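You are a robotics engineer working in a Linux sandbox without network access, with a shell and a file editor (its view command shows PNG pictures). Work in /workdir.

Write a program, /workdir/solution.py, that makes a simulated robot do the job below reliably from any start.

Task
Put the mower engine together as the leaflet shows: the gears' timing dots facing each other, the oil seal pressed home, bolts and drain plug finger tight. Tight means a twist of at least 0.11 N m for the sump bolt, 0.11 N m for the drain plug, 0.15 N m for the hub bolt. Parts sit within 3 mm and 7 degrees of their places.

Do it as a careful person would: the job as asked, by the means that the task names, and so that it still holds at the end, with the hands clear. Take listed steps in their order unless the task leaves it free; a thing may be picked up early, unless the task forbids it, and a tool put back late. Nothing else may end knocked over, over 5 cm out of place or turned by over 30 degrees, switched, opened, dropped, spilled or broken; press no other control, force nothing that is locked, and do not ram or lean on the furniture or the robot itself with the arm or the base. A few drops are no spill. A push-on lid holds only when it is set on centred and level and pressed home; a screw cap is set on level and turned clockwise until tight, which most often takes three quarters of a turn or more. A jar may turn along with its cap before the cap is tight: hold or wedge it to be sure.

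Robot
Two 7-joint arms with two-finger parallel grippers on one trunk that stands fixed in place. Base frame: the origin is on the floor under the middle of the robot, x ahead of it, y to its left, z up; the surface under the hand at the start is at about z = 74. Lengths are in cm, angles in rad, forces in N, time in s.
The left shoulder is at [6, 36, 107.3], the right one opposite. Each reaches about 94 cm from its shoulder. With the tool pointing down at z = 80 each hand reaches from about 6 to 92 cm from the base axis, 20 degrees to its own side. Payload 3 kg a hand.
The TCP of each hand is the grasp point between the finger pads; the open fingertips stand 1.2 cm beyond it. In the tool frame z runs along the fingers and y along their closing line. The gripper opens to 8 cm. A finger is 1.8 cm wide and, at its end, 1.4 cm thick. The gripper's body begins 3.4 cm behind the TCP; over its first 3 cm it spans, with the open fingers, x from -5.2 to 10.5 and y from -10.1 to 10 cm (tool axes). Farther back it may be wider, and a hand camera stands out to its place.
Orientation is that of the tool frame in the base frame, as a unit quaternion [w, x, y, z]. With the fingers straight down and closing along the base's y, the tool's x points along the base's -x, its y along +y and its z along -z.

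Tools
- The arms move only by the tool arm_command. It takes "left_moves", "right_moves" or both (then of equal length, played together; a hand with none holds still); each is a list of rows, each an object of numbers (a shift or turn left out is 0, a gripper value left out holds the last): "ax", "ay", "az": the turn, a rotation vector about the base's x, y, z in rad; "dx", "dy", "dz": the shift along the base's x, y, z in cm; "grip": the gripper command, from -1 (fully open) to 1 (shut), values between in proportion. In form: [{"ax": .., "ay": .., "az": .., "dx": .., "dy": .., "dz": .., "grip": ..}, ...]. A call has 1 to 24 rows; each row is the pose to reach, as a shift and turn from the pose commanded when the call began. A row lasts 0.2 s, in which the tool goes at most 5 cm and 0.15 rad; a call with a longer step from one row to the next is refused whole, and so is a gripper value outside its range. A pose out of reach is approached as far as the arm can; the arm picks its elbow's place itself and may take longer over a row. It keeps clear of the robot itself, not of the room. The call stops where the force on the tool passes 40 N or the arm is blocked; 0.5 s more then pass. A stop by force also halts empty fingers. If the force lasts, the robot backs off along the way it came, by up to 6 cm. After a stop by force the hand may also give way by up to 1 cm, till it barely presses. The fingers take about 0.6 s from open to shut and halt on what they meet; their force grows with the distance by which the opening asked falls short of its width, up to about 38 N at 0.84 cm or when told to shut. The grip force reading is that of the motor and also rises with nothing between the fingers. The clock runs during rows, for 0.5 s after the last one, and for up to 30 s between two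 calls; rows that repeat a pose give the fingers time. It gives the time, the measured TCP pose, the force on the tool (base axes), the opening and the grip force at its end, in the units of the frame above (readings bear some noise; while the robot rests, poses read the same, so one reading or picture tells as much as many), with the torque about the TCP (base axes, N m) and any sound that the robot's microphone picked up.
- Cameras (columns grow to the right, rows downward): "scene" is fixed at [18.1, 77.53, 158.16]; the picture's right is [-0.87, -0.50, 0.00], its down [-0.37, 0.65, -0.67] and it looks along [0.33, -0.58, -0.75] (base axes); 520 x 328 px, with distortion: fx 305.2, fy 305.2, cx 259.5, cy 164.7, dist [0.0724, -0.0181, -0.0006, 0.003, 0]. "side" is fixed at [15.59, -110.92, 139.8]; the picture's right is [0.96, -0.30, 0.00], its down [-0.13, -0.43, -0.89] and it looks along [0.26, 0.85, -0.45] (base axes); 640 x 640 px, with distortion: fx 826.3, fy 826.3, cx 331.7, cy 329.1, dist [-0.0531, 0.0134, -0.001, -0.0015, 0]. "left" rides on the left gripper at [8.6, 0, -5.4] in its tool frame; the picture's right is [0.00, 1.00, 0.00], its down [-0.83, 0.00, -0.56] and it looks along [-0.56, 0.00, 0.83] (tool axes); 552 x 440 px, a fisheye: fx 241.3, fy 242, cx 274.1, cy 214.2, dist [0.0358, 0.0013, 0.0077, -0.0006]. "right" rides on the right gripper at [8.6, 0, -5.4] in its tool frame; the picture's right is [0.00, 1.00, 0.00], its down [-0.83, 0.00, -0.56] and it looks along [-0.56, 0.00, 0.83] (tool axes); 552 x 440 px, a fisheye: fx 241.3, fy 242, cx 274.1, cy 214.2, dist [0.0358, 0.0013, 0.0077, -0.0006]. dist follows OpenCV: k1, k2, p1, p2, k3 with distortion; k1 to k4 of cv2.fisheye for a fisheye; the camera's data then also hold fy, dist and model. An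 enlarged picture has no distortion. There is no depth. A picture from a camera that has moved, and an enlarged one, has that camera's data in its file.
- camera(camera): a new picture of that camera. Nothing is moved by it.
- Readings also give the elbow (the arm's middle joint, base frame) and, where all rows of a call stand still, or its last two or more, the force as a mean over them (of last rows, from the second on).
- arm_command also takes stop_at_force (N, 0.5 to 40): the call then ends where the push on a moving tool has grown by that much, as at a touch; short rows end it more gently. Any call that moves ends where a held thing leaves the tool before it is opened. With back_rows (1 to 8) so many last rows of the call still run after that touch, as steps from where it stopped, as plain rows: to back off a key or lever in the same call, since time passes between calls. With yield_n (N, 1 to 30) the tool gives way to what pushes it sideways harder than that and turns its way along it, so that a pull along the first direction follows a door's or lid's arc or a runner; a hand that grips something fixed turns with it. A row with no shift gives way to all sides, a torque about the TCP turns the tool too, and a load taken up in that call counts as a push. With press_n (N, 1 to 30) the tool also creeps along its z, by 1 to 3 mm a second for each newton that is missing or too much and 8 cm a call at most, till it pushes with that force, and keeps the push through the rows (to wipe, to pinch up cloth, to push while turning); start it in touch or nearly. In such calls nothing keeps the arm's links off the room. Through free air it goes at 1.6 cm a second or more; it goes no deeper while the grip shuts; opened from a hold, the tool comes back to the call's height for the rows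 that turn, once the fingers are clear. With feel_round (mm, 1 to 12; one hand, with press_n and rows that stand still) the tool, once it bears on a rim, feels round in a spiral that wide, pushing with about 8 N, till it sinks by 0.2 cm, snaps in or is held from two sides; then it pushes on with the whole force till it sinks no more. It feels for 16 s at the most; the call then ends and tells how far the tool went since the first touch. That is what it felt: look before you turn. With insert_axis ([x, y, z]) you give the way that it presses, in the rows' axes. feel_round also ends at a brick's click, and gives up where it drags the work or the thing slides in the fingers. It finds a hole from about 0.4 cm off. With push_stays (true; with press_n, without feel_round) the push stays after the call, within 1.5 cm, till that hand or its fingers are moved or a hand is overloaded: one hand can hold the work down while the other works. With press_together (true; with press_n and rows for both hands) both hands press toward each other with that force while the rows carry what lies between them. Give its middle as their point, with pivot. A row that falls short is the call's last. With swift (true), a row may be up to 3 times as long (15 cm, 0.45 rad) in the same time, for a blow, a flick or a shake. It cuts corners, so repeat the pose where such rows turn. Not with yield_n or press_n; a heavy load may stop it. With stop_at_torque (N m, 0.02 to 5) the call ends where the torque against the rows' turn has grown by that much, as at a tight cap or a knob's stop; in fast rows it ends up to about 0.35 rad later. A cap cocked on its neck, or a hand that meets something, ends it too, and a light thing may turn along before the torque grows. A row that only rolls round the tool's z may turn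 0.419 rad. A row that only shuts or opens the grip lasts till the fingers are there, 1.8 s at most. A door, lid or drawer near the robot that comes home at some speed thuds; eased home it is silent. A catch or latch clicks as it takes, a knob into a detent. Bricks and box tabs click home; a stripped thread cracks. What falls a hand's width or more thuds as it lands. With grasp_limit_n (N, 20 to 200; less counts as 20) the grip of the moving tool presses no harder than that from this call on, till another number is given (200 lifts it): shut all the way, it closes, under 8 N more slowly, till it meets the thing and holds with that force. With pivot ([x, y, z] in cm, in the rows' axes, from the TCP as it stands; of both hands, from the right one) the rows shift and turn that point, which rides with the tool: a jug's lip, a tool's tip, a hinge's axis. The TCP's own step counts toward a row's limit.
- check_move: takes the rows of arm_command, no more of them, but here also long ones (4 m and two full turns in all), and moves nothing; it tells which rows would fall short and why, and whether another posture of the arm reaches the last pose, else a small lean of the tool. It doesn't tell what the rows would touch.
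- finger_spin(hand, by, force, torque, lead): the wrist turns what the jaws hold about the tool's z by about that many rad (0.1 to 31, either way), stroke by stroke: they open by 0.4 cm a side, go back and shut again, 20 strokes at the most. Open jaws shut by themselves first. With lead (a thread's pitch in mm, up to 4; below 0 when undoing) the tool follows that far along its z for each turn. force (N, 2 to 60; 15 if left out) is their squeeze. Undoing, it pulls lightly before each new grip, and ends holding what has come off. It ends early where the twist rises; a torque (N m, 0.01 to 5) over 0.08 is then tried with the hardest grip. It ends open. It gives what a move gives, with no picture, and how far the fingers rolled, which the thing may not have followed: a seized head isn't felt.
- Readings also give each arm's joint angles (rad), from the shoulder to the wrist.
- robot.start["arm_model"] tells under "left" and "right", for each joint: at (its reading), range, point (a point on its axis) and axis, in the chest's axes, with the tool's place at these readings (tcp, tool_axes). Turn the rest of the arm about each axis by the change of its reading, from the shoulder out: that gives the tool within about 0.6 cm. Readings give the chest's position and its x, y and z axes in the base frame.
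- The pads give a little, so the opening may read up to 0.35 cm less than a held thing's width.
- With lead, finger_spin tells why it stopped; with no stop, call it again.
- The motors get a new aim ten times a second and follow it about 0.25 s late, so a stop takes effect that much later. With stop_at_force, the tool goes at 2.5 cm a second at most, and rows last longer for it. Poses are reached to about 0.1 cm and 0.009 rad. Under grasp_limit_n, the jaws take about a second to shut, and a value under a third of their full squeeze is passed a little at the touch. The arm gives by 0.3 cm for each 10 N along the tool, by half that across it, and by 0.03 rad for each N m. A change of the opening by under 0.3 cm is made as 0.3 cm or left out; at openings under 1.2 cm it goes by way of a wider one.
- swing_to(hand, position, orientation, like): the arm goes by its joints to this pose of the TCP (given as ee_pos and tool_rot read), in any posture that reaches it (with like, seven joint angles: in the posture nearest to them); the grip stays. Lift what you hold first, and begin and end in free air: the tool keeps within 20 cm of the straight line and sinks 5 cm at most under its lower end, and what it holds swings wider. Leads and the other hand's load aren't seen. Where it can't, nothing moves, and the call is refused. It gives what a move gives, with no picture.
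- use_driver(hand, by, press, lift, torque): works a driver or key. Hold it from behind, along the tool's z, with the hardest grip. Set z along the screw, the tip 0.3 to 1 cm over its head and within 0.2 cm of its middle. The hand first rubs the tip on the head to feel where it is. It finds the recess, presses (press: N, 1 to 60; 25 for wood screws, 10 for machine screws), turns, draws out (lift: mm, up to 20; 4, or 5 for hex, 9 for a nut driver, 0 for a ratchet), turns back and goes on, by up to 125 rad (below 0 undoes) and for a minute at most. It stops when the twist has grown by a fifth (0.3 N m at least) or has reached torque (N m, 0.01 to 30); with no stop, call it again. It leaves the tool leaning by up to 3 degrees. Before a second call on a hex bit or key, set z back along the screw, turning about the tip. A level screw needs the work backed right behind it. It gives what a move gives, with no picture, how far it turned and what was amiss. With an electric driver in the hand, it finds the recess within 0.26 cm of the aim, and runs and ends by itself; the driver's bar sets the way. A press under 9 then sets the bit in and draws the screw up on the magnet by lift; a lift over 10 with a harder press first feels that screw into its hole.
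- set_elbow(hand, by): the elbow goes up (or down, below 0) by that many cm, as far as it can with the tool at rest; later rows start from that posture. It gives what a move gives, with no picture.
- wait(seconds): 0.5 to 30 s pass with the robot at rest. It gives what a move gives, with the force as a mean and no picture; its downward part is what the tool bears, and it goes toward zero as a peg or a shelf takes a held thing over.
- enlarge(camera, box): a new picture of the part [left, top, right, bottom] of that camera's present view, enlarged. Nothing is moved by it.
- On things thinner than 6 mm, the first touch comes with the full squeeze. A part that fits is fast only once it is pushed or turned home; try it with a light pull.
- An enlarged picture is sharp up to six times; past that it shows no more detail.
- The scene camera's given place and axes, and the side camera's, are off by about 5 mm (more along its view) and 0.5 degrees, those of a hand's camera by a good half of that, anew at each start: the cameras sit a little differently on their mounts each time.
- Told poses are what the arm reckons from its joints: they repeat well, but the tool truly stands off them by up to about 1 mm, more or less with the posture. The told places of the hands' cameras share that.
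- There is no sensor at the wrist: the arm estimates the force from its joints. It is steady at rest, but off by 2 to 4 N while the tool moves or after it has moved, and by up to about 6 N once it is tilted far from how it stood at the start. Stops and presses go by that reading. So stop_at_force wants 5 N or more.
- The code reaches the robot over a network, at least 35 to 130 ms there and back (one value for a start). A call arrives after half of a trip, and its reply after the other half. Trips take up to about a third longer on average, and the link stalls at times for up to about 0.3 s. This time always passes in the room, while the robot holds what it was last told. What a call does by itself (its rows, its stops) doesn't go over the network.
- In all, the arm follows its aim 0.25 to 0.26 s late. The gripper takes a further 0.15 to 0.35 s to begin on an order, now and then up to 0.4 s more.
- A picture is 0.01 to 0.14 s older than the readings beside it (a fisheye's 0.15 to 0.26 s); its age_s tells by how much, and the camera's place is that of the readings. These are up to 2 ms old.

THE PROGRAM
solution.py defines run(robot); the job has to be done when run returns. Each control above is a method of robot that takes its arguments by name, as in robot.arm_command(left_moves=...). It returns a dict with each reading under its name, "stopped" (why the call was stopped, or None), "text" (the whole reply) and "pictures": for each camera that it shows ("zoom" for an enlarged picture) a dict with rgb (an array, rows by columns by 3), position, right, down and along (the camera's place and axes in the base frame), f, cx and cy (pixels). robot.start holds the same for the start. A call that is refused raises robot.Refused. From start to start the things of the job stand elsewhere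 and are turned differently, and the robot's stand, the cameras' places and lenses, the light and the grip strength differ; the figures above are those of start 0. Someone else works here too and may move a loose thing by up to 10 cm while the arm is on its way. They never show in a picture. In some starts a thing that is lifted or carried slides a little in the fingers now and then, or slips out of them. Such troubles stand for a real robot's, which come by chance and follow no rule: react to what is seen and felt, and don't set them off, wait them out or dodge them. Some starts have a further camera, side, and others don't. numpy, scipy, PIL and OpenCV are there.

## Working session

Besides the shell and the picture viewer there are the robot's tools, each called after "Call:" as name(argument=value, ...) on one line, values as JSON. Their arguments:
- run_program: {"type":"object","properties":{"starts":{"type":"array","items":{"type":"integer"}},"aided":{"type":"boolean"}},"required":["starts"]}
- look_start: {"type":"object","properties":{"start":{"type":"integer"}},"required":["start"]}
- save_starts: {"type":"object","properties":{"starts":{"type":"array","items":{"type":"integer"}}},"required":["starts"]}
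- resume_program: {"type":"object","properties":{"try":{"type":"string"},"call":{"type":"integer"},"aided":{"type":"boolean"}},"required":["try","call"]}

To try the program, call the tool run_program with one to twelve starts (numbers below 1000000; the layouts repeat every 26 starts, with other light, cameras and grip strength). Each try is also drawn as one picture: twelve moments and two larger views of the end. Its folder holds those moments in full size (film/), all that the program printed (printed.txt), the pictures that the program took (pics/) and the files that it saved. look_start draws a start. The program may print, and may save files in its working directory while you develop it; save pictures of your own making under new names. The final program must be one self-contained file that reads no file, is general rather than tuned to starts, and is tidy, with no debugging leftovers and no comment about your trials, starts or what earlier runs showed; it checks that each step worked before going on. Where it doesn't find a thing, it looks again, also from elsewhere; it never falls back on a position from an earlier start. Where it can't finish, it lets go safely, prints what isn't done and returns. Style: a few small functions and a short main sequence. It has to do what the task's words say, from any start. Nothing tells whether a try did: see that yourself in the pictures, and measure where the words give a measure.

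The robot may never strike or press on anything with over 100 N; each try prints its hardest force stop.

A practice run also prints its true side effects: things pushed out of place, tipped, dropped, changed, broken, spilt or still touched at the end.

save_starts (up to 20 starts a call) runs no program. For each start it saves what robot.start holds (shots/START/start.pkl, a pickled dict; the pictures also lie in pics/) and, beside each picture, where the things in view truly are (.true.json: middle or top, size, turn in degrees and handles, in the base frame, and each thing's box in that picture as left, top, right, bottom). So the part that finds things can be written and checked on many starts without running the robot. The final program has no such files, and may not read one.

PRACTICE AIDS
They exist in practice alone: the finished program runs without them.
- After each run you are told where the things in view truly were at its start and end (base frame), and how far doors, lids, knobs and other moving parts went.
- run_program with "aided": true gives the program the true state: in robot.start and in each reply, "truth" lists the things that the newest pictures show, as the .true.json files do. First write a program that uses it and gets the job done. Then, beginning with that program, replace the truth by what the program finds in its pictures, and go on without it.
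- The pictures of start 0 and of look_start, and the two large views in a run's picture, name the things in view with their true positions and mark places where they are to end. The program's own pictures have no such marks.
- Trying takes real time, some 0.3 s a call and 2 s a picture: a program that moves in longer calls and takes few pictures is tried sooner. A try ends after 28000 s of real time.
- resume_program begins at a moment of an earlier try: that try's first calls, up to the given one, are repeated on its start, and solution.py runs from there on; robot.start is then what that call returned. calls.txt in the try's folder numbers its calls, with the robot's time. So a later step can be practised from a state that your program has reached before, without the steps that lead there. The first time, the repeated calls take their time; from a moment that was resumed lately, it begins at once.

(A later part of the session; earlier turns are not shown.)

```bash
cd /workdir; cat src/h_recognise.py
```

```text
# ---------------------------------------------------------------------------------- recognition

GREY = (.01, .03)
HUES = {'strainer': (.165, .35), 'washer': (.16, .33), 'sump bolt': (.11, .44), 'spool': (.28, .42),
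        'seal': (.265, .12), 'hub': (.61, 0), 'governor gear': (-.245, -.24), 'camshaft': (.064, .167),
        'gasket': (.4, .05)}
HOLDERS = {'washer': [(-13.5, -21.3, 1.4)], 'gasket': [(9.7, -29, 1.2)], 'drain plug': [(-5.97, -37.3, 3.53)],
           'camshaft': [(9, 31.2, .4)]}
ROLLERS = (*THREADED, 'dowel', 'strainer', 'spool')
REVERSIBLE = ('strainer', 'washer', 'dowel', 'seal', 'pulley')
CASE_PIECES = Model([prism for prism in CASE.prisms if prism is not PLATE]), Model([PLATE])
LEAFLET = Model([box(k, 26.4 - k, -21, 21, 0, min(26.6, 2 * k + 2), seen='') for k in range(13)])


def chart(scene, step):
    """A grid of spots over the bench top."""
    xs, ys = np.arange(-24, 52, step), np.arange(-54, 74, step)
    return carry(scene.bench, grid(xs, ys, [0])).reshape(len(xs), len(ys), 3)


def gather(views, images, points):
    """The pictures' values at the points, one layer for each view; nan where a view doesn't tell."""
    values = np.full((len(views), *points.shape[:-1]), np.nan, 'f4')
    for layer, view, image in zip(values, views, images):
        pixels = view.pixels(points)
        inside = view.covers(pixels)
        u, v = (pixels[inside] + .5).astype(int).T
        layer[inside] = image[v, u]
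    return values


def average(values, axis=0, least=1):
    return np.nansum(values, axis) / np.maximum(np.isfinite(values).sum(axis), least)


def widened(mask, cells):
    size = 2 * math.ceil(cells) + 1
    return cv2.dilate(mask.astype('u1'), cv2.getStructuringElement(cv2.MORPH_ELLIPSE, (size, size))) > 0


def flesh(model, frame):
    """Some points of a resting model that show its own colour from above."""
    if tilt_of(frame) > .6 and model.radius < 1.2:
        return carry(frame, grid((-.15, .15), (-.15, .15), np.linspace(.3, model.height - .3, 8)))
    points = np.concatenate([rim - out * min(prism.wall or prism.radius, .7) / 2 + prism.high * Z
                             for prism in model.prisms for rim, out in [next(Prism.outlines(prism, .5))]])
    points = points[~model.hides(points + .2 * Z, 500 * Z)] - .05 * Z
    return carry(frame, points[::1 + len(points) // 50])


def resting_poses(kind):
    """The ways that a part may rest, with its middle above the origin."""
    model = MODELS[kind]
    ways = [(np.eye(4), 60 if model.radius > 5 else 1)] * (kind not in THREADED)
    ways += [(model.tipped(model.rests[1]), 30)] if kind in ROLLERS else []
    for frame, count in ways:
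        yield spins(count) @ shifted(frame, -carry(frame, model.height / 2 * Z) * [1, 1, 0])


def halo(thing, views, tints):
    """How much the surroundings of a thing have its colour."""
    screens = [(thing.model, thing.frame)]
    return average(np.concatenate([tint[view.outlined(screens, .8) & ~view.outlined(screens, .35)]
                                   for view, tint in zip(views, tints)]))


def tint_of(kind, view, screens):
    """How well the pixels have a part's colour; nan where the hand or a known thing of like colour shows."""
    tint = view.likeness(HUES.get(kind, GREY))
    tint = np.maximum(tint, view.likeness(GREY)) if kind == 'camshaft' else tint
    covered, unknown = view.outlined(view.screens, .3), np.zeros(tint.shape, bool)
    pieces = [(piece, frame) for model, frame in screens for piece in (CASE_PIECES if model is CASE else [model])]
    for model, frame in sorted(pieces, key=lambda piece: -piece[1][2, 3] - piece[0].height):
        shown = view.outlined([(model, frame)], .1) & ~covered
        unknown |= shown & (model is LEAFLET or tint[shown].sum() > .25 * shown.sum())
        covered |= shown
    return np.where(unknown | view.outlined(view.screens, .3), np.nan, tint)


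def colour_misfit(view, tint, point, reach, chance):
    """A function that tells how far sets of points are from just covering the tinted pixels near a point."""
    scale, tinted = view.scale(point), cv2.blur(np.nan_to_num(tint).astype('f4'), (3, 3)) > .45
    away = cv2.distanceTransform((~tinted).astype('u1'), cv2.DIST_L2, 3) / scale
    away = np.log1p(np.minimum(away, np.where(np.isnan(tint), .25, 6)) / .1)
    blob = np.argwhere(tinted)[:, ::-1]
    blob = blob[norm(blob - view.pixels(point), axis=1) < reach * scale]
    blob = chance.choice(blob, 40).astype('f4') if len(blob) else np.zeros((1, 2), 'f4')

    def misfit(points):
        pixels = view.pixels(points).astype('f4')
        left_out = np.sqrt(abs(((pixels ** 2).sum(-1)[..., None] - 2 * pixels @ blob.T).min(1) + (blob ** 2).sum(1)))
        return (np.nan_to_num(gather([view], [away], points)[0], nan=1.25).mean(1)
                + np.log1p(np.maximum(np.minimum(left_out / scale / reach, 1) - .04, 0) / .04).mean(1))

    return misfit


def fill_colour(thing, views, tints, chance, count=240):
    """Clearly different frames in which a thing covers just the tinted pixels, and the measure of misfit."""
    model, big = thing.model, thing.model.radius > 5
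    centre, skin = model.height / 2 * Z, model.skin(model.radius / 12)
    skin = chance.choice(skin[model.distance(skin) > -.02], 100)
    reach = norm(skin - centre, axis=1).max() + 1.5
    misfits = [colour_misfit(view, tint, thing.middle, reach, chance) for view, tint in zip(views, tints)]

    def misfit(frames):
        return np.mean([each(spread(frames, skin)) for each in misfits], 0)

    frames, costs = np.tile(pose(thing.middle), (count, 1, 1)), np.full(count, np.inf)
    frames[:, :3, :3] = turn(chance.normal(0, .25 if big else 9, (count, 3)) * (1, 1, 0)) @ spins(count)[:, :3, :3]
    for step in np.geomspace(.5, .02, 80):
        tried, (shifts, turns) = frames.copy(), chance.normal(0, step, (2, count, 3)) * (chance.random((2, count, 1)) < .6)
        tried[:, :3, 3] += (1.5 + model.radius / 2) * shifts
        tried[:, :3, :3] = turn(turns) @ tried[:, :3, :3]
        new = misfit(tried @ pose(-centre)) + 9 * big * (tried[:, 2, 2] < .5)
        frames[new < costs], costs = tried[new < costs], np.minimum(new, costs)
    chosen = []
    for frame in frames[costs.argsort()[:150]] @ pose(-centre):
        if len(chosen) < 4 and all(abs(frame[:3, 2] @ other[:3, 2]) < .93 or big and frame[:3, 0] @ other[:3, 0] < .95
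                                   for other in chosen):
            chosen.append(frame)
    return chosen, misfit


def guesses(scene, thing, frames):
    """The frames, also end for end, and the ways that the thing can rest where the first one is."""
    model, centre = thing.model, thing.model.height / 2 * Z
    if model.radius > 5:
        return frames
    first, rested = Thing(thing.kind, frames[0]), []
    for tilt in model.rests:
        for way in (0, math.pi) if 0 < tilt < math.pi else [0]:
            frame = flat(0, 0, scene.floor(first.foot), heading(frames[0][:3, 2]) + way) @ model.tipped(tilt)
            rested.append(shifted(frame, (first.middle - carry(frame, centre)) * (1, 1, 0)))
    return [*rested, *frames, *(frame @ pose(2 * centre, turn(math.pi * X)) for frame in frames)]


def identify(scene, thing, views):
    """Fit a thing to close pictures in whatever pose suits them best; returns how convincing that is."""
    model, screens, centre = thing.model, scene.screens(thing), thing.model.height / 2 * Z
    tints, fits = [tint_of(thing.kind, view, screens) for view in views], []
    frames, misfit = fill_colour(thing, views, tints, scene.chance)
    sharp = [view.reddened() for view in views] if thing.kind == 'gasket' else views
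    teeth = max(getattr(prism, 'count', 6 * (len(prism.circles) == 6)) for prism in model.prisms)
    for frame in [thing.frame, *guesses(scene, thing, frames)]:
        for span, reach in ((.6, .3), (.1, .15)):
            phases = frame @ spins(4 * teeth)[:4] if teeth else [frame]
            frame = likeliest(model, sharp, phases, grid(*[np.linspace(-span, span, 5)] * 3), max(.1, span / 2), screens)
            frame, share = refine(model, sharp, frame, (.2, .2, .2, .1, .1, .1), reach, screens, centre=centre)
        floor = scene.floor(Thing(thing.kind, frame).foot)
        frame, share = fit_tumbled(thing, sharp, frame, floor, .12, screens)
        height = Thing(thing.kind, frame).foot[2] - floor
        steady = abs(height) < .1 and abs(np.array(model.rests) - tilt_of(frame)).min() < .01
        fits.append((share - .2 * misfit(frame[None])[0] + .06 * steady - (height < -.5 and model.radius < 5), share, frame))
    _, share, thing.frame = max(fits, key=lambda fit: fit[0])
    if thing.kind in REVERSIBLE and thing.frame[2, 2] < 0:
        thing.frame = thing.frame @ pose(2 * centre, turn(math.pi * X))
    thing.frame = laid(thing.frame) if thing.round or thing.lying else thing.frame
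    tints = [view.likeness(HUES.get(thing.kind, GREY)) for view in views]
    tint = average(gather(views, tints, flesh(model, thing.frame)), None)
    scene.rating = share, tint, halo(thing, views, tints), misfit(thing.frame[None])[0], sorted((fit[0] for fit in fits), reverse=True)[:4]
    return share * (.1 + tint) ** .25 * (1 - halo(thing, views, tints) / 3)


def buried(scene, thing):
    """Whether a good part of a thing would lie inside other things."""
    points = carry(thing.frame, thing.model.skin(.5))
    return np.mean(np.any([model.distance(carry(inv(frame), points)) < -.25 for model, frame in scene.screens(thing)], 0)) > .1


def examine(scene, thing):
    """Look closely from two sides how a thing rests; returns whether it is there at all."""
    points = thing.middle + (max(thing.model.radius, thing.model.height / 2) + 3) * np.r_[np.eye(3), -np.eye(3)]
    views = [peek(scene, thing).look(points)]
    views.append(peek(scene, thing, views[0].eye).look(points))
    there = identify(scene, thing, views) > .5 and not buried(scene, thing)
    if there and thing.kind in DOTS:
        read_dot(scene, thing, views)
    return there


class Survey:
    """Pictures of the bench, and what in them is not yet explained."""

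    def __init__(self, scene, views):
        self.scene, self.views = scene, views
        self.hidden = [view.outlined(view.screens, .5) for view in views]
        self.spots = chart(scene, .5)
        self.bare = (gather(views, self.masked([view.green for view in views]), self.spots) > 0).any(0)
        self.top = Prism(self.spots[~widened(~self.bare, 2)] * (1, 1, 0), 0, 0)
        self.explain([(CASE_PIECES[0] if model is CASE else model, frame) for model, frame in scene.screens()])

    def masked(self, images):
        return [np.where(hidden, np.nan, image) for hidden, image in zip(self.hidden, images)]

    def explain(self, screens, margin=.2):
        self.hidden = [hidden | view.outlined(screens, margin) for view, hidden in zip(self.views, self.hidden)]

    def add(self, thing):
        self.scene.things.append(thing)
        self.explain([(thing.model, thing.frame)], .2 if thing.kind in MODELS else 1)

    def near(self, point):
        return [view for view in self.views if view.covers(view.pixels(point), 10)]

    def find_leaflet(self):
        """The leaflet stands where a straight edge of its width bounds the bare top."""
        bare = cv2.GaussianBlur(self.bare.astype('f4'), (0, 0), 1)
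        outside = np.r_[grid((-1.5, -.5), np.linspace(-21, 21, 15)), grid((.5, 2, 4), (-23, -21.7, 21.7, 23))]
        inside = np.r_[grid((.5, 1.5), np.linspace(-19, 19, 15)), grid((.5, 2, 4), (-20.3, -19, 19, 20.3))]
        places, options = grid(np.arange(12, 44, .5), np.arange(-24, 24, .5)), []
        for yaw in np.radians(np.arange(-30, 31, 1.5)):
            cells = ((places[:, None] + np.r_[outside, inside] @ turn(yaw * Z)[:2, :2].T + (24.25, 54.25)) * 2).astype(int)
            values = bare[tuple(np.moveaxis(np.clip(cells, 0, np.array(bare.shape) - 1), -1, 0))]
            scores = values[:, :len(outside)].mean(1) - values[:, len(outside):].mean(1)
            options.append((scores.max(), flat(*places[scores.argmax()], 0, yaw)))
        score, frame = max(options, key=lambda option: option[0])
        if score > .35:
            self.add(Thing('leaflet', self.scene.bench @ frame, LEAFLET))

    def sightings(self, kind, images):
        """Poses in which the pictures' colours and edges suggest a part."""
        model = MODELS[kind]
        step = np.clip(model.radius / 8, .3, .7)
        spots = chart(self.scene, step)
        spots[..., 2] = self.scene.floor(spots)
        for frames in resting_poses(kind):
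            probe = min(flesh(model, frames[0]), key=lambda point: norm(point[:2]))
            tinted = average(gather(self.views, images, spots + probe[2] * Z)) > .4
            shifts = spots[widened(tinted, norm(probe[:2]) / step)]
            shifts = shifts[self.top.beside(shifts) < 1]
            scores = np.array([average(gather(self.views, images, flesh(model, frame) + shifts[:, None]), (0, 2), 16)
                               for frame in frames])
            some = scores.max(0, initial=0) > .3
            shifts, scores = shifts[some], scores[:, some]
            edges = np.full((len(self.views), *scores.shape), np.nan)
            for layer, view in zip(edges, self.views):
                seen = view.covers(view.pixels(shifts + probe), 10)
                if seen.any():
                    centre = shifts[seen].mean(0)
                    layer[:, seen] = search(model, [view], pose(centre) @ frames, shifts[seen] - centre, step)
            scores += average(edges)
            for _ in range(3 if model.radius > 3 else 10):
                if scores.max(initial=0) > .6:
                    k, j = np.unravel_index(scores.argmax(), scores.shape)
                    yield shifted(frames[k], shifts[j])
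                    scores[:, norm(shifts - shifts[j], axis=1) < max(1.2, model.height / 3)] = 0

    def confirm(self, thing, tint):
        """Take a close look at a doubtful sighting."""
        views = [peek(self.scene, thing).look(thing.corners(2.5))]
        locate(self.scene, thing, views, 1., .2 if thing.upright else math.pi)
        share, tints = locate(self.scene, thing, views, .3), [views[0].likeness(HUES.get(thing.kind, GREY))]
        tint = max(tint, average(gather(views, tints, flesh(thing.model, thing.frame)), None))
        self.rating = share, tint, halo(thing, views, tints)
        return share * tint ** .25 * (1 - halo(thing, views, tints) / 2) > .52 and not buried(self.scene, thing)

    def find(self, kind, former):
        """Add the missing parts of a kind to the scene; they may be in a holder or where they were before."""
        scene, options = self.scene, []
        tints = [view.likeness(HUES.get(kind, GREY)) for view in self.views]
        fresh = self.masked(tints)
        known = former + [scene.bench @ flat(*at) for at in HOLDERS.get(kind, [])]
        known += scene.seats(kind) if kind == scene.task else []
        for k, frame in enumerate([*known, *self.sightings(kind, fresh)]):
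            thing, new = Thing(kind, frame), k >= len(known)
            if views := self.near(thing.middle):
                share = locate(scene, thing, views, .6, .55 if kind == 'drain plug' else .2, False)
                tint = average(gather(self.views, fresh if new else tints, flesh(thing.model, thing.frame)), None, 16)
                options.append((share * tint ** .5 * (1 - (new and halo(thing, self.views, tints))), thing, new, tint))
        self.log = sorted(options, key=lambda option: -option[0])
        doubted = []
        for score, thing, new, tint in self.log:
            others = [other.middle for other in scene.loose(kind) + doubted if other.upright == thing.upright]
            wanted = len(scene.loose(kind)) < len(scene.seats(kind)) and len(doubted) < 5 and score > .2
            if wanted and not (new and buried(scene, thing)) and all(norm(thing.middle - at) > 1.1 for at in others):
                if score > (.6 if new else .5) or self.confirm(thing, tint):
                    self.add(thing)
                else:
                    doubted.append(thing)

    def find_rest(self):
        """Whatever else stands on the bench becomes an obstacle, as high as the pictures allow."""
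        scene, odd = self.scene, self.masked([~view.green for view in self.views])
        solid = np.array([average(gather(self.views, odd, self.spots + z * Z)) > .9 for z in np.arange(.3, 6, .5)])
        heights = .5 + .5 * np.cumprod(solid, 0).sum(0)
        taken = solid[0] & ~self.bare & (self.top.beside(self.spots) < 0) & (scene.floor(self.spots) == scene.level)
        taken = widened(~widened(~taken, 1), 1)
        tiles = cv2.connectedComponents(taken.astype('u1'))[1] + 1000 * (self.spots[..., :2] // 5 @ (1, 100))
        for tile in np.unique(tiles[taken]):
            cells = taken & (tiles == tile)
            outline = np.pad(hull(self.spots[cells] * (1, 1, 0), 4), ((0, 0), (0, 1)), constant_values=.4)
            scene.things.append(Thing('obstacle', pose(scene.level * Z), Model([Prism(outline, 0, heights[cells].max(), seen='')])))
        scene.bare = self.spots[::4, ::4][(self.bare & (self.top.beside(self.spots) < -6))[::4, ::4]]


def take_stock(scene, views=()):
    """Look over the whole bench, and note anew where all loose things are."""
    views, former = [*views, *overview(scene)], scene.loose()
    scene.things = [thing for thing in scene.things if thing.seated or thing.kind in ('case', 'racks')]
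    survey = Survey(scene, views)
    survey.find_leaflet()
    for kind in sorted(FITS, key=lambda kind: (kind in ('hub bolt', 'dowel'), -MODELS[kind].radius)):
        if scene.seats(kind):
            survey.find(kind, [thing.frame for thing in former if thing.kind == kind])
    for gear in scene.loose(*DOTS):
        read_dot(scene, gear, survey.near(gear.middle))
    survey.find_rest()
    scene.just_seen = True


def check_bench(scene, view):
    """Raise Trouble if the picture shows bare bench top where a loose part should be."""
    for thing in scene.loose():
        points = flesh(thing.model, thing.frame)
        if view.sees(points, scene.screens(thing)).mean() > .8 and average(gather([view], [view.green], points), None) > .85:
            raise Trouble(f'the {thing.kind} has been moved')
```

```bash
cd /workdir; cat src/i_steps.py src/z_main.py; cat dev/prelude.py dev/full.py dev/d1.py
```

```text
# ---------------------------------------------------------------------------------------- steps

Thread = collections.namedtuple('Thread', 'home pitch tight')
THREADS = {'sump bolt': Thread(6.99, .125, .11), 'drain plug': Thread(10.385, .15, .11), 'hub bolt': Thread(16.5, .15, .15)}
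SEAL_SEAT, ATTEMPTS = 13., 7


def approach(scene, thing, plan):
    """Bring the open hand just above its grasp, looking on the way; returns whether the plan still holds."""
    hand, before, views = plan.hand, Thing(thing.kind, thing.frame), []
    fly(scene, hand, thing.frame @ plan.grasp, plan.fetch_joints)
    hand.grip(8)
    if not scene.just_seen:
        check_bench(scene, hand.look(ring(thing.place, 18)))
    for height, span in ((11, 1.2), (3.5, .3)):
        tool = thing.frame @ plan.grasp
        lower(scene, hand, raised(tool, max(height, headroom(scene, hand, tool, .4))))
        views.append(hand.look(thing.corners(span + .4)))
        if shows(scene, thing, views[-1]) is None:
            continue
        if locate(scene, thing, views, span) < .4 or (shows(scene, thing, views[-1]) or 0) < .3:
            raise Trouble(f'the {thing.kind} is not where it was')
        if thing.kind in DOTS:
            read_dot(scene, thing, views)
        crowd = hand_crowding(scene.blocks(thing), (thing.frame @ plan.grasp)[None], plan.opening)[0]
        if norm(rotation_between(before.frame, thing.frame)) > .3 or norm(thing.middle - before.middle) > 1.5:
            return False
        if crowd == np.inf and norm(thing.corners(0) - before.corners(0), axis=1).max() > .15:
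            return False
    return True


def reach_down(scene, thing, plan):
    scene.just_seen = False
    plan.hand.grip(plan.opening)
    if plan.hand.creep(thing.frame @ plan.grasp, stride=.5) > .25:
        raise Trouble(f'the fingers did not get down to the {thing.kind}')


def pick(scene, thing, plan):
    """Grip a thing from just above."""
    hand = plan.hand
    reach_down(scene, thing, plan)
    hand.grip(0, grasp_limit_n=20 if thing.kind in SOFT else 200)
    if hand.opening < .15 or plan.width and not plan.width - .45 < hand.opening < plan.width + .35:
        hand.grip(plan.opening)
        raise Trouble(f'the fingers missed the {thing.kind}')
    scene.things.remove(thing)
    hand.load, hand.grasp, hand.origin = thing, inv(thing.frame) @ hand.tool, (thing.frame, hand.reading('joint angles'))


def let_go(scene, hand, frame, opening):
    """Open the fingers and lift them clear of the thing, which should come to rest at frame."""
    hand.load.frame = frame
    scene.things.append(hand.load)
    hand.load = None
    hand.grip(opening)
    hand.move(raised(hand.tool, 2.5), stride=.5)


def set_down(scene, hand, frame, joints):
    ferry(scene, hand, raised(frame @ hand.grasp, 2), joints)
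    with contextlib.suppress(Trouble):
        lower(scene, hand, raised(frame @ hand.grasp, 2), last=3)
        if tilt_of(frame) < .1:
            regard(scene, hand)
    with contextlib.suppress(Trouble):
        hand.creep(raised(frame @ hand.grasp, .08), stride=.3)
    let_go(scene, hand, frame, hand.opening + 1.5)


def shift(scene, thing, plan):
    """Take a thing up, set it down elsewhere and see how it has come to rest."""
    turning = abs(tilt_of(plan.seat) - tilt_of(thing.frame)) > .2
    pick(scene, thing, plan)
    set_down(scene, plan.hand, plan.seat, plan.seat_joints)
    plan.hand.move(raised(plan.hand.tool, 7), grip=8)
    views = [plan.hand.look(thing.corners(3))]
    locate(scene, thing, views, 2, math.pi if thing.lying else .3)
    if (locate(scene, thing, views, .4) < .5 or turning) and not examine(scene, thing):
        raise Trouble(f'the {thing.kind} is not where it was put')


def nudge(scene, thing, plan):
    """Push a thing along with a fingertip and see where it has got to."""
    hand, way = plan.hand, (plan.seat - thing.frame)[:3, 3]
    reach_down(scene, thing, plan)
    hand.creep(shifted(hand.tool, way), stride=.4)
    hand.move(shifted(hand.tool, -.3 * unit(way)))
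    thing.frame = shifted(thing.frame, 3 * unit(way))
    if not examine(scene, thing):
        raise Trouble(f'the {thing.kind} is not where it was pushed')


def ways_out(scene, things):
    """Plans that make one of the things easier to get at, the most direct first; some are None."""
    def hinders(other, thing):
        scene.things.remove(other)
        freed = scene.holds(thing)
        scene.things.append(other)
        return freed and not scene.holds(thing)

    for thing in things:
        for tilt in [None] if thing.upright or thing.lying else [*righting_tilts(thing), None]:
            yield thing, scene.plan_shift(thing, tilt), shift
    pairs = sorted(((other, thing) for thing in things for other in scene.loose() if other is not thing),
                   key=lambda pair: norm(pair[0].middle - pair[1].middle) - pair[0].model.radius)
    for other, thing in pairs[:4]:
        if norm(other.middle - thing.middle) - other.model.radius < 11 and hinders(other, thing):
            yield other, scene.plan_shift(other), shift
    for thing in things:
        yield thing, scene.plan_nudge(thing), nudge


def make_way(scene, things):
    for thing, plan, action in ways_out(scene, things):
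        if plan:
            return approach(scene, thing, plan) and action(scene, thing, plan)
    raise Trouble(f'no hand gets at the {things[0].kind}')


def fetch(scene, kind):
    """Take the handiest part of a kind; returns the plan for it."""
    for _ in range(10):
        things, seats = scene.loose(kind), scene.seats(kind)
        if not things:
            raise Trouble(f'the {kind} is not in sight')
        options = [(plan, thing) for thing in things for seat in seats if (plan := scene.plan(thing, seat))]
        if options:
            plan, thing = min(options, key=lambda option: option[0].cost)
            if approach(scene, thing, plan):
                pick(scene, thing, plan)
                return plan
        else:
            make_way(scene, things)
    raise Trouble(f'the {kind} does not keep still')


def insert(scene, plan):
    """Carry the held thing over its seat, line it up and lower it in."""
    hand, thing, fit = plan.hand, plan.hand.load, FITS[plan.hand.load.kind]
    depth = max(0, scene.level + fit.mouth - plan.seat[2, 3])
    goal = plan.seat @ hand.grasp
    ferry(scene, hand, raised(goal, depth + .8), plan.seat_joints)
    for nudge in .12 * np.array([0 * X, 0 * X, X, -X, Y, -Y]):
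        lower(scene, hand, raised(goal, depth + .8), last=2)
        regard(scene, hand)
        mouth = (*plan.seat[:2, 3], scene.level + min(fit.mouth, 11))
        seat = turned(plan.seat, rotation_between(plan.seat, thing.frame)[2] * (fit.spins in (6, 24)) * Z, plan.seat[:3, 3])
        goal = shifted(seat, sight_case(scene, hand, mouth)[0] + nudge) @ hand.grasp
        hand.move(raised(goal, depth + .4), stride=.5)
        left = hand.creep(goal, 10, .25)
        if thing.kind == 'dowel' and left > .15:
            hand.press(25)
            hand.press(2, 5)
            left = hand.tool[2, 3] - goal[2, 3]
        if left < max(.15, min(.5, depth - .5)) and norm((hand.tool - goal)[:2, 3]) < .25:
            return
    raise Trouble(f'the {thing.kind} does not go in')


def gauge(scene, hand, thing, most=1.5):
    """Look how high a thing sits on the engine, up to most above its frame; returns its frame and the share that fits."""
    offset, views = sight_case(scene, hand, thing.middle + thing.model.height / 4 * Z)
    views = [view.reddened() if thing.kind in SOFT else view for view in views[int(thing.model.radius < 3):]]
    screens, expected = scene.screens(thing), shifted(thing.frame, offset)
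    shifts = grid(*[(-.08, 0, .08)] * 2, np.arange(-.8 if thing.kind in THREADED else -.2, most, .1))
    frame = likeliest(thing.model, views, thing.rolls(expected), shifts, .1, screens, .01)
    frame, share = refine(thing.model, views, frame, (.05, .05, .2, 0, 0, .1 * (not thing.round)), .15, screens)
    return raised(pose(thing.place, frame[:3, :3]), frame[2, 3] - expected[2, 3]), share


def excess(scene, hand, thing, most=1.5, allowed=math.inf):
    """How far above its frame a thing sits, which is noted; bad news is checked from another side."""
    frame, share = gauge(scene, hand, thing, most)
    if share < .35 or frame[2, 3] - thing.place[2] > allowed:
        frame, share = max((frame, share - .1), gauge(scene, peek(scene, thing), thing, most), key=lambda fit: fit[1])
    if share < .35:
        raise Trouble(f'the {thing.kind} is not seen in its place')
    above, thing.frame = frame[2, 3] - thing.place[2], frame
    return above


def push(scene, thing, opening):
    """Press on a thing from above with the fingertips; a seal harder and harder, till it snaps in."""
    hand, tool, joints = scene.plan_upright(thing.place + (thing.model.height + 1.2) * Z, opening + .3)
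    fly(scene, hand, tool, joints)
    lower(scene, hand, raised(tool, 3.5), opening + 2)
    tool, snaps = shifted(tool, sight_case(scene, hand, thing.place)[0]), hand.snaps
    hand.grip(opening)
    hand.creep(raised(tool, -1.6), 10, .25)
    hand.press(15)
    for extra in (0, .25, .5)[:1 + 2 * (thing.kind == 'seal')]:
        if hand.snaps == snaps:
            hand.press(30)
            hand.send(np.outer([.25, .5, .75, 1, 1, 1], [0, 0, -extra, 0, 0, 0]))
    hand.press(2, 5)
    hand.move(raised(hand.tool, 5), stride=.7)
    hand.grip(6)
    return hand, hand.snaps > snaps


def inspect(scene, hand, thing, most):
    """See that a thing sits in the seat that its frame gives, and the right way round."""
    kind, seat = thing.kind, thing.frame
    allowed = .6 if kind == 'seal' or kind in THREADED else .25
    above = excess(scene, hand, thing, most, .8 if kind == 'dowel' else allowed)
    if kind == 'dowel' and above > .05:
        above += excess(scene, push(scene, thing, 0)[0], thing, allowed=allowed - above)
    if above > allowed:
        raise Trouble(f'the {kind} sits {above:.1f} cm too high')
    if kind in DOTS:
        over_dot = carry(seat, 3 * np.array(DOTS[kind].place))
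        seen = (read_dot(scene, thing, [hand.look(thing.corners(.5))])
                or read_dot(scene, thing, [vantage(scene, scene.hands, over_dot, thing.corners(1), (0, 15), 27)]))
        if not seen or abs(rotation_between(seat, thing.frame)[2]) > .09:
            raise Trouble(f'the dot on the {kind} does not face the other gear')
    thing.frame, thing.seated = thing.frame if kind in THREADED else seat, True


def install(scene, kind):
    """Put one part of a kind in its place, unless it is there already."""
    for thing, seat in itertools.product(scene.loose(kind), scene.seats(kind)):
        if norm(thing.place - seat[:3, 3]) < .5:
            found, thing.frame = thing.frame, seat
            with contextlib.suppress(Trouble):
                return inspect(scene, peek(scene, thing), thing, 1.5)
            thing.frame = found
    plan = fetch(scene, kind)
    thing, seat = plan.hand.load, min(scene.seats(kind), key=lambda seat: norm((seat - plan.seat)[:3, 3]))
    insert(scene, plan)
    seat = raised(seat, scene.level + SEAL_SEAT - seat[2, 3]) if kind == 'seal' else seat
    let_go(scene, plan.hand, seat, FITS[kind].width + FITS[kind].play)
    inspect(scene, plan.hand, thing, plan.seat[2, 3] - seat[2, 3] + 1.5)


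def press_seal(scene, seal):
    if not push(scene, seal, 2.65)[1]:
        raise Trouble('the seal does not snap in')


def tighten(scene, bolt):
    """Run a bolt in by its head, stroke by stroke, till it is down and withstands a firm twist."""
    fit, thread = FITS[bolt.kind], THREADS[bolt.kind]
    home, opening = scene.level + thread.home, fit.width + 1
    hand, tool, joints, sweep = scene.plan_turning(bolt.place + fit.tips * Z, opening + .1)
    fly(scene, hand, tool, joints)
    lower(scene, hand, raised(tool, 2.5), opening + .2)
    tool = shifted(tool, sight_case(scene, hand, bolt.place + 3 * Z)[0])
    hand.creep(tool, stride=.5)
    grasp, sink = inv(pose(bolt.place)) @ tool, thread.pitch * sweep / (2 * math.pi)
    for stroke in range(1, int((bolt.place[2] - home + .5) * 1.6 / sink)):
        guard = {'stop_at_torque': .2} if bolt.place[2] < home + .2 else {}
        angle = hand.stroke(pose(bolt.place) @ grasp, opening, sweep, **guard)
        firm = angle < sweep - .05 and any(hand.twist(opening, back) > thread.tight + .04 for back in (min(angle, .3), 0, 0))
        bolt.frame = raised(bolt.frame, max(home - bolt.place[2], -sink * angle / sweep))
        if firm or stroke % 8 == 0:
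            hand.grip(opening + .2)
            hand.move(raised(hand.tool, 2), stride=.7)
            frame, share = gauge(scene, hand, bolt, .8)
            bolt.frame = raised(frame, max(0, home - frame[2, 3])) if share > .35 else bolt.frame
            if firm and bolt.place[2] < home + .3:
                return
            hand.creep(raised(hand.tool, (pose(bolt.place) @ grasp)[2, 3] - hand.tool[2, 3]), stride=.5)
    raise Trouble(f'the {bolt.kind} does not get tight')


def withdraw(scene):
    """Put back whatever is held, and lift the hands clear."""
    for hand in scene.hands:
        if hand.load and hand.opening > .15:
            set_down(scene, hand, *hand.origin)
        elif hand.load:
            let_go(scene, hand, hand.origin[0], hand.opening)
        elif hand.reading('grasp_force') > 8:
            hand.grip(hand.opening + 1.2)
        rise(scene, hand)


def persist(step, scene, *arguments):
    """Do a step; after trouble, look over the bench afresh and try again."""
    for scene.setbacks in range(ATTEMPTS):
        try:
            if scene.setbacks:
                withdraw(scene)
            if scene.setbacks and scene.bare is not None:
                take_stock(scene)
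            return step(scene, *arguments)
        except Trouble as trouble:
            print(f'Trouble: {trouble}.')
            reason = trouble
    raise reason


# ----------------------------------------------------------------------------------------- main

def set_up(scene):
    """Find the engine, correct the cameras by it and find the parts."""
    scene.place_engine(find_case(scene))
    bench, views = calibrate(scene)
    scene.place_engine(bench)
    take_stock(scene, views)


def assemble(scene, kind):
    scene.task = kind
    while scene.seats(kind):
        persist(install, scene, kind)
    for seat in FITS[kind].seats if kind in THREADED or kind == 'seal' else ():
        thing = min((thing for thing in scene.things if thing.kind == kind),
                    key=lambda thing: norm(thing.place - carry(scene.bench, seat)))
        persist(tighten if kind in THREADED else press_seal, scene, thing)


def run(robot):
    readings = dict(robot.start)
    scene, to_do = Scene([Hand(robot, name, readings) for name in ('left', 'right')]), list(FITS)
    try:
        persist(set_up, scene)
        while to_do:
            assemble(scene, to_do[0])
            to_do.pop(0)
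        print('Done: the engine is together.')
    except Trouble as trouble:
        print(f'Not done: {", ".join(to_do)} ({trouble}).')
    with contextlib.suppress(Trouble):
        withdraw(scene)


# ===================================================================================== DEV ONLY
import pickle, time, os, sys, traceback
_print = print
def print(*a, **k):
    with open('log.txt', 'a') as g: _print(*a, file=g)
    if a and str(a[0]).startswith(('TROUBLE', 'Not done', 'Done', 'SUM')): _print(*a, flush=True)
np.set_printoptions(precision=3, suppress=True, linewidth=200)
def _show(T): return f'{T[:3,3]-_S["origin"]} yaw {np.degrees(heading(T[:3,0])):.1f} axis {T[:3,2]}'
_S = dict(origin=np.zeros(3), n=0, k=0, fits=[], verbose=True)
class Logged:
    def __init__(s, robot, start=None):
        s._r, s.Refused, s.start = robot, robot.Refused, start or robot.start
    def __getattr__(s, name):
        f = getattr(s._r, name)
        def call(**kw):
            w0 = time.time()
            try: r = f(**kw)
            except s.Refused as e:
                print('   REFUSED', name, {k: v for k, v in kw.items() if not k.endswith('moves')}, e); raise
            _S['n'] += 1; _S['last'] = r if 't' in r else _S.get('last', {})
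            if name in ('enlarge', 'camera'):
                if r.get('truth'):
                    with open('truth.pkl', 'ab') as g: pickle.dump((_S['n'], r['truth']), g)
                for p in r['pictures'].values(): p['call'] = _S['n']
                return r
            h = kw.get('hand') or ('left' if 'left_moves' in kw else 'right')
            notes = [l for l in r['text'].split('\n') if not l.startswith(('left_', 'right_', 't:', 'chest', 'stops so')) and 'joints allow' not in l]
            if name == 'check_move': print('   check', notes); return r
            if _S['verbose'] or notes:
                R = Rotation.from_quat(np.roll(r[h + '_tool_rot'], -1)).as_matrix()
                rows = kw.get(h + '_moves'); opt = {k: v for k, v in kw.items() if not k.endswith('moves') and k not in ('hand', 'position', 'orientation', 'like')}
                ask = '' if not rows else f'{len(rows)}x' + str([round(rows[-1].get(k, 0), 2) for k in ('dx', 'dy', 'dz', 'ax', 'ay', 'az')]) + (f' g{4-4*rows[-1]["grip"]:.1f}' if 'grip' in rows[-1] else '')
                jd = f' dq {np.abs(np.array(kw["like"])-r[h+"_joint angles"]).max():.2f} q {r[h+"_joint angles"]}' if 'like' in kw else ''
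                print(f'   {_S["n"]} t{r["t"]:.0f} {name[:5]} {h[0]} {ask} {opt or ""} -> {np.round(np.array(r[h+"_ee_pos"])-_S["origin"],2).tolist()} side {np.degrees(heading(R[:,0])):.0f} tilt {np.degrees(np.arccos(min(1,-R[2,2]))):.1f} F{r[h+"_wrist_force"]} M{r[h+"_ft_torque"]} o{r[h+"_opening"]} g{r[h+"_grasp_force"]}{jd} w{time.time()-w0:.0f}', *[n[:260] for n in notes])
            return r
        return call
def _name(model):
    return next((k for k, m in MODELS.items() if m is model), 'case' if model is CASE else 'other')
def _overlay(view, model, T, screens):
    im = np.ascontiguousarray((255 * (view.rgb / 255.) ** .7).astype('u1'))
    P, n = view.model_edges(model, T, screens)
    if len(P):
        px = view.pixels(P); sc = view.scale(T[:3, 3]); off, ok = view.match(px, n, max(2, .05 * sc))
        for u, o, f in zip(px, off, ok):
            cv2.circle(im, (int(u[0] * 16), int(u[1] * 16)), 14, (0, 255, 0) if f and abs(o) < max(1, .025 * sc) else (255, 0, 255), -1, cv2.LINE_AA, 4)
    return im
_refine = refine
def refine(model, views, frame, slack, reach=.3, screens=(), *a, **k):
    T, share = _refine(model, views, frame, slack, reach, screens, *a, **k)
    if _S.get('quiet'): return T, share
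    _S['k'] += 1; tag = f'fit_{_S["n"]:04d}_{_S["k"]:03d}_{_name(model).replace(" ", "")}'
    print(f'  {tag} share {share:.2f} at {_show(T)} moved {T[:3,3]-frame[:3,3]} turned {np.degrees(rotation_between(frame,T))}')
    cv2.imwrite(tag + '.jpg', _overlay(views[-1], model, T, screens)[..., ::-1], [1, 85])
    return T, share
_look = Hand.look
def _logged_look(s, *a, **k):
    v = _look(s, *a, **k)
    with open('views.pkl', 'ab') as f: pickle.dump(dict(call=_S['n'], hand=s.name, tool=s.tool, opening=s.opening, mount=s.mount.copy(), lens={k: x for k, x in v.lens.items() if k != 'rgb'}), f)
    return v
Hand.look = _logged_look
def truth(robot, *names):
    r = robot.camera(camera='scene')
    seen = {(t['name'], tuple(t['centre'])): t for t in (r.get('truth') or [])}
    print('  TRUTH', [(t['name'], np.round(np.array(t['centre']) - _S['origin'], 2).tolist(), t['yaw'] + 90, t['tilt']) for t in seen.values() if any(n in t['name'] for n in names)])
def checkpoint(scene, **extra):
    things = [(t.kind, t.frame, t.seated, None if t.kind != 'obstacle' else [(p.circles, p.low, p.high) for p in t.model.prisms]) for t in scene.things]
    pickle.dump(dict(n=_S['n'], bench=scene.bench, bare=scene.bare, things=things, mounts=[h.mount for h in scene.hands], extra=extra), open(f'state_{_S["n"]:04d}.pkl', 'wb'))
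    print('CHECKPOINT', _S['n'], extra)
def load_scene(st, hands):
    for h, m in zip(hands, st['mounts']): h.mount = m
    scene = Scene(hands); scene.place_engine(st['bench']); scene.bare = st.get('bare')
    for kind, frame, seated, prisms in st['things'][2:]:
        t = Thing(kind, frame, LEAFLET if kind == 'leaflet' else prisms and Model([Prism(*p, seen='') for p in prisms])); t.seated = seated; scene.things.append(t)
    return scene
def restore(robot, path):
    st = pickle.load(open(path, 'rb')); _S['n'] = st['n']; _S['origin'] = st['bench'][:3, 3]
    robot = Logged(robot, pickle.load(open(os.path.dirname(path) + '/start.pkl', 'rb')))
    readings = dict(robot.start); hands = [Hand(robot, n, readings) for n in ('left', 'right')]
    scene = load_scene(st, hands)
    hands[0].call('wait', seconds=.5)
    for h in hands: h.aim = h.tool
    return robot, scene
def _arg(a): return f'{a.kind}@{np.round(a.middle - _S["origin"], 1).tolist()}' if isinstance(a, Thing) else a if isinstance(a, str) else f'{a.hand.name} cost {a.cost:.1f} w{a.width}' if isinstance(a, Plan) else f'{a:.2f}' if isinstance(a, float) else ''
def _trace(name, after=None):
    f = globals()[name]
    def g(scene, *a, **k):
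        print('>>', name, _S['n'], f't{_S.get("last", {}).get("t", 0):.0f}', *map(_arg, a)); r = f(scene, *a, **k)
        if after: after(scene, r, *a)
        return r
    globals()[name] = g
def _done(scene, r, *a):
    truth(scene.hands[0].robot, '' if not a else (a[0] if isinstance(a[0], str) else a[0].kind).split()[0]) if _S.get('aided') else 0
    checkpoint(scene, after=list(map(_arg, a)))
def _stock(scene, r, *a):
    print('STOCK', [_arg(t) + 'L' * t.lying for t in scene.things[2:] if not t.seated and t.kind != 'obstacle'], sum(t.kind == 'obstacle' for t in scene.things)); checkpoint(scene, after='stock')
_trace('install', _done); _trace('tighten', _done); _trace('press_seal', _done); _trace('take_stock', _stock)
_trace('gauge', lambda scene, r, hand, thing, *a: print(f'GAUGE {thing.kind} {r[0][2,3]-thing.place[2]:.2f} z {r[0][2,3]-scene.level:.2f} share {r[1]:.2f}'))
_trace('approach', lambda scene, r, *a: r or print('REPLAN'))
for _n in ('pick', 'insert', 'make_way', 'set_down', 'push', 'withdraw'): _trace(_n)
_twist = Hand.twist
def _tw(s, *a):
    r = _twist(s, *a); print(f'TWIST {r:.2f}'); return r
Hand.twist = _tw
_place = Scene.place_engine
def _p(s, b): _S['origin'] = b[:3, 3]; print('BENCH', b[:3, 3], np.degrees(heading(b[:3, 0]))); _place(s, b)
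Scene.place_engine = _p
def _quietly(f):
    def g(*a, **k):
        q = _S.get('quiet'); _S['quiet'] = True
        try: return f(*a, **k)
        finally: _S['quiet'] = q
    return g
Survey.find = _quietly(Survey.find); calibrate = _quietly(calibrate); find_case = _quietly(find_case)
_confirm = Survey.confirm
def _c(s, thing, *a):
    _S['quiet'] = False; r = _confirm(s, thing, *a); _S['quiet'] = True; print('CONFIRM', _arg(thing) + 'L' * thing.lying, r, [round(float(e[0]), 2) for e in s.log if e[1] is thing], np.round(s.rating, 2)); return r
Survey.confirm = _c
_run = run
def begin(robot):
    pickle.dump({k: v for k, v in robot.start.items()} | {'pictures': {k: v for k, v in robot.start['pictures'].items() if k in ('left', 'right')}}, open('start.pkl', 'wb'))
    _S['aided'] = bool(robot.start.get('truth'))
    return Logged(robot)
def run(robot):
    try: _run(begin(robot))
    except Exception: print('TROUBLE crash', _tb())
    print('SUM', f't{_S["last"]["t"]:.0f}', _S['n'], 'calls', f'cpu {time.process_time():.0f}', [l.strip()[9:] for l in open('log.txt') if l.startswith('Trouble')])
def _tb():
    t, e, tb = sys.exc_info()
    return f'{t.__name__}: {e} @ ' + ' < '.join(f'{f.name}:{f.lineno}' for f in traceback.extract_tb(tb)[::-1] if f.name != 'g')[:300]
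ATTEMPTS = 3
ATTEMPTS = 2
NAMES = {'spool': 'governor spool', 'strainer': 'oil strainer', 'washer': 'thrust washer', 'dowel': 'dowel pin', 'gasket': 'sump gasket', 'cover': 'sump cover', 'pulley': 'drive pulley', 'hub': 'drive hub', 'seal': 'oil seal'}
def things_now(robot, kind):
    return [t for t in robot.camera(camera='scene').get('truth') or [] if t['name'] == NAMES.get(kind, kind)]
def run(robot):
    robot = begin(robot); readings = dict(robot.start); rng = np.random.default_rng(int(abs(robot.start['left_ee_pos'][0]) * 100) + int(time.time()))
    scene = Scene([Hand(robot, name, readings) for name in ('left', 'right')])
    persist(set_up, scene); drops = []
    for kind in ['crank gear', 'camshaft', 'strainer', 'governor gear', 'washer', 'spool', 'dowel', 'dowel', 'gasket', 'cover', 'sump bolt', 'sump bolt', 'drain plug', 'seal', 'pulley', 'hub', 'hub bolt']:
        try:
            scene.task = kind
            if kind == 'cover' and rng.random() < .6:
                install(scene, kind); continue
            before = things_now(robot, kind)
            plan = fetch(scene, kind); hand = plan.hand; thing = hand.load
            goal = raised(plan.seat @ hand.grasp, max(0, scene.level + FITS[kind].mouth - plan.seat[2, 3]) + .8)
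            natural = rng.random() < .5 or kind in ('cover', 'gasket')
            if natural:
                share = rng.uniform(.15, .9)
                joints = hand.reading('joint angles') * (1 - share) + share * hand.arm.solve(goal[None], plan.seat_joints[None])[0][0]
                tool = hand.arm.forward(joints[None])[0][0]; tool[2, 3] = hand.tool[2, 3] + 5
            else:
                spots = scene.clearings(thing); spot = spots[rng.integers(len(spots))]
                tools = np.array([pose(spot + rng.uniform(10, 18) * Z, turn(rng.uniform(-3.14, 3.14) * Z) @ turn(rng.uniform(-.5, 1.1) * Y) @ turn(rng.uniform(-.5, .5) * X)) @ DOWN for _ in range(8)])
                costs, js = scene.reach(hand, tools, hand_crowding(scene.blocks(), tools, 8), scene.blocks())
                k = np.flatnonzero(costs < 6)[0] if (costs < 6).any() else costs.argmin(); tool = tools[k]; joints = hand.arm.solve(tool[None], js[k][None])[0][0]
            ferry(scene, hand, tool, joints)
            at = hand.tool[:3, 3].copy(); hand.grip(8); hand.load = None
            hand.call('wait', seconds=2.); rise(scene, hand)
            after = things_now(robot, kind)
            moved = [t for t in after if all(norm(np.array(t['centre']) - b['centre']) > .5 for b in before)]
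            where = np.array(moved[0]['centre']) if moved else np.r_[at[:2], scene.level + 1]
            print('SUM drop', kind, 'nat' if natural else 'tilt', np.round(at - _S['origin']), '->', moved and (np.round(where - _S['origin'], 1), moved[0]['tilt']))
            thing.frame = pose(where - thing.model.height / 2 * Z); calls = []
            if where[2] > scene.level - 1:
                for _ in range(3):
                    scene.setbacks = 6 * bool(calls)
                    with contextlib.suppress(Trouble):
                        peek(scene, thing).look(thing.corners(3)); calls.append(_S['n'])
                scene.setbacks = 0
                r = max(thing.model.radius, thing.model.height / 2)
                scene.things.append(Thing('obstacle', pose(where), Model([disc(r, -min(r, 3), min(r, 3), seen='')])))
            drops.append(dict(kind=kind, at=at, truth=moved and moved[0], calls=calls)); pickle.dump(drops, open('drops.pkl', 'wb'))
            checkpoint(scene, after='drop')
        except Exception:
            print('TROUBLE', kind, _tb())
            for hand in scene.hands:
                hand.grip(8); hand.load = None; rise(scene, hand)
        if kind in ('spool', 'cover', 'hub bolt'):
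            n0 = _S['n']; overview(scene); print('OVERVIEW', n0, _S['n']); checkpoint(scene, after='overview', since=n0)
    print('SUM', _S['n'], f'cpu {time.process_time():.0f}')
```

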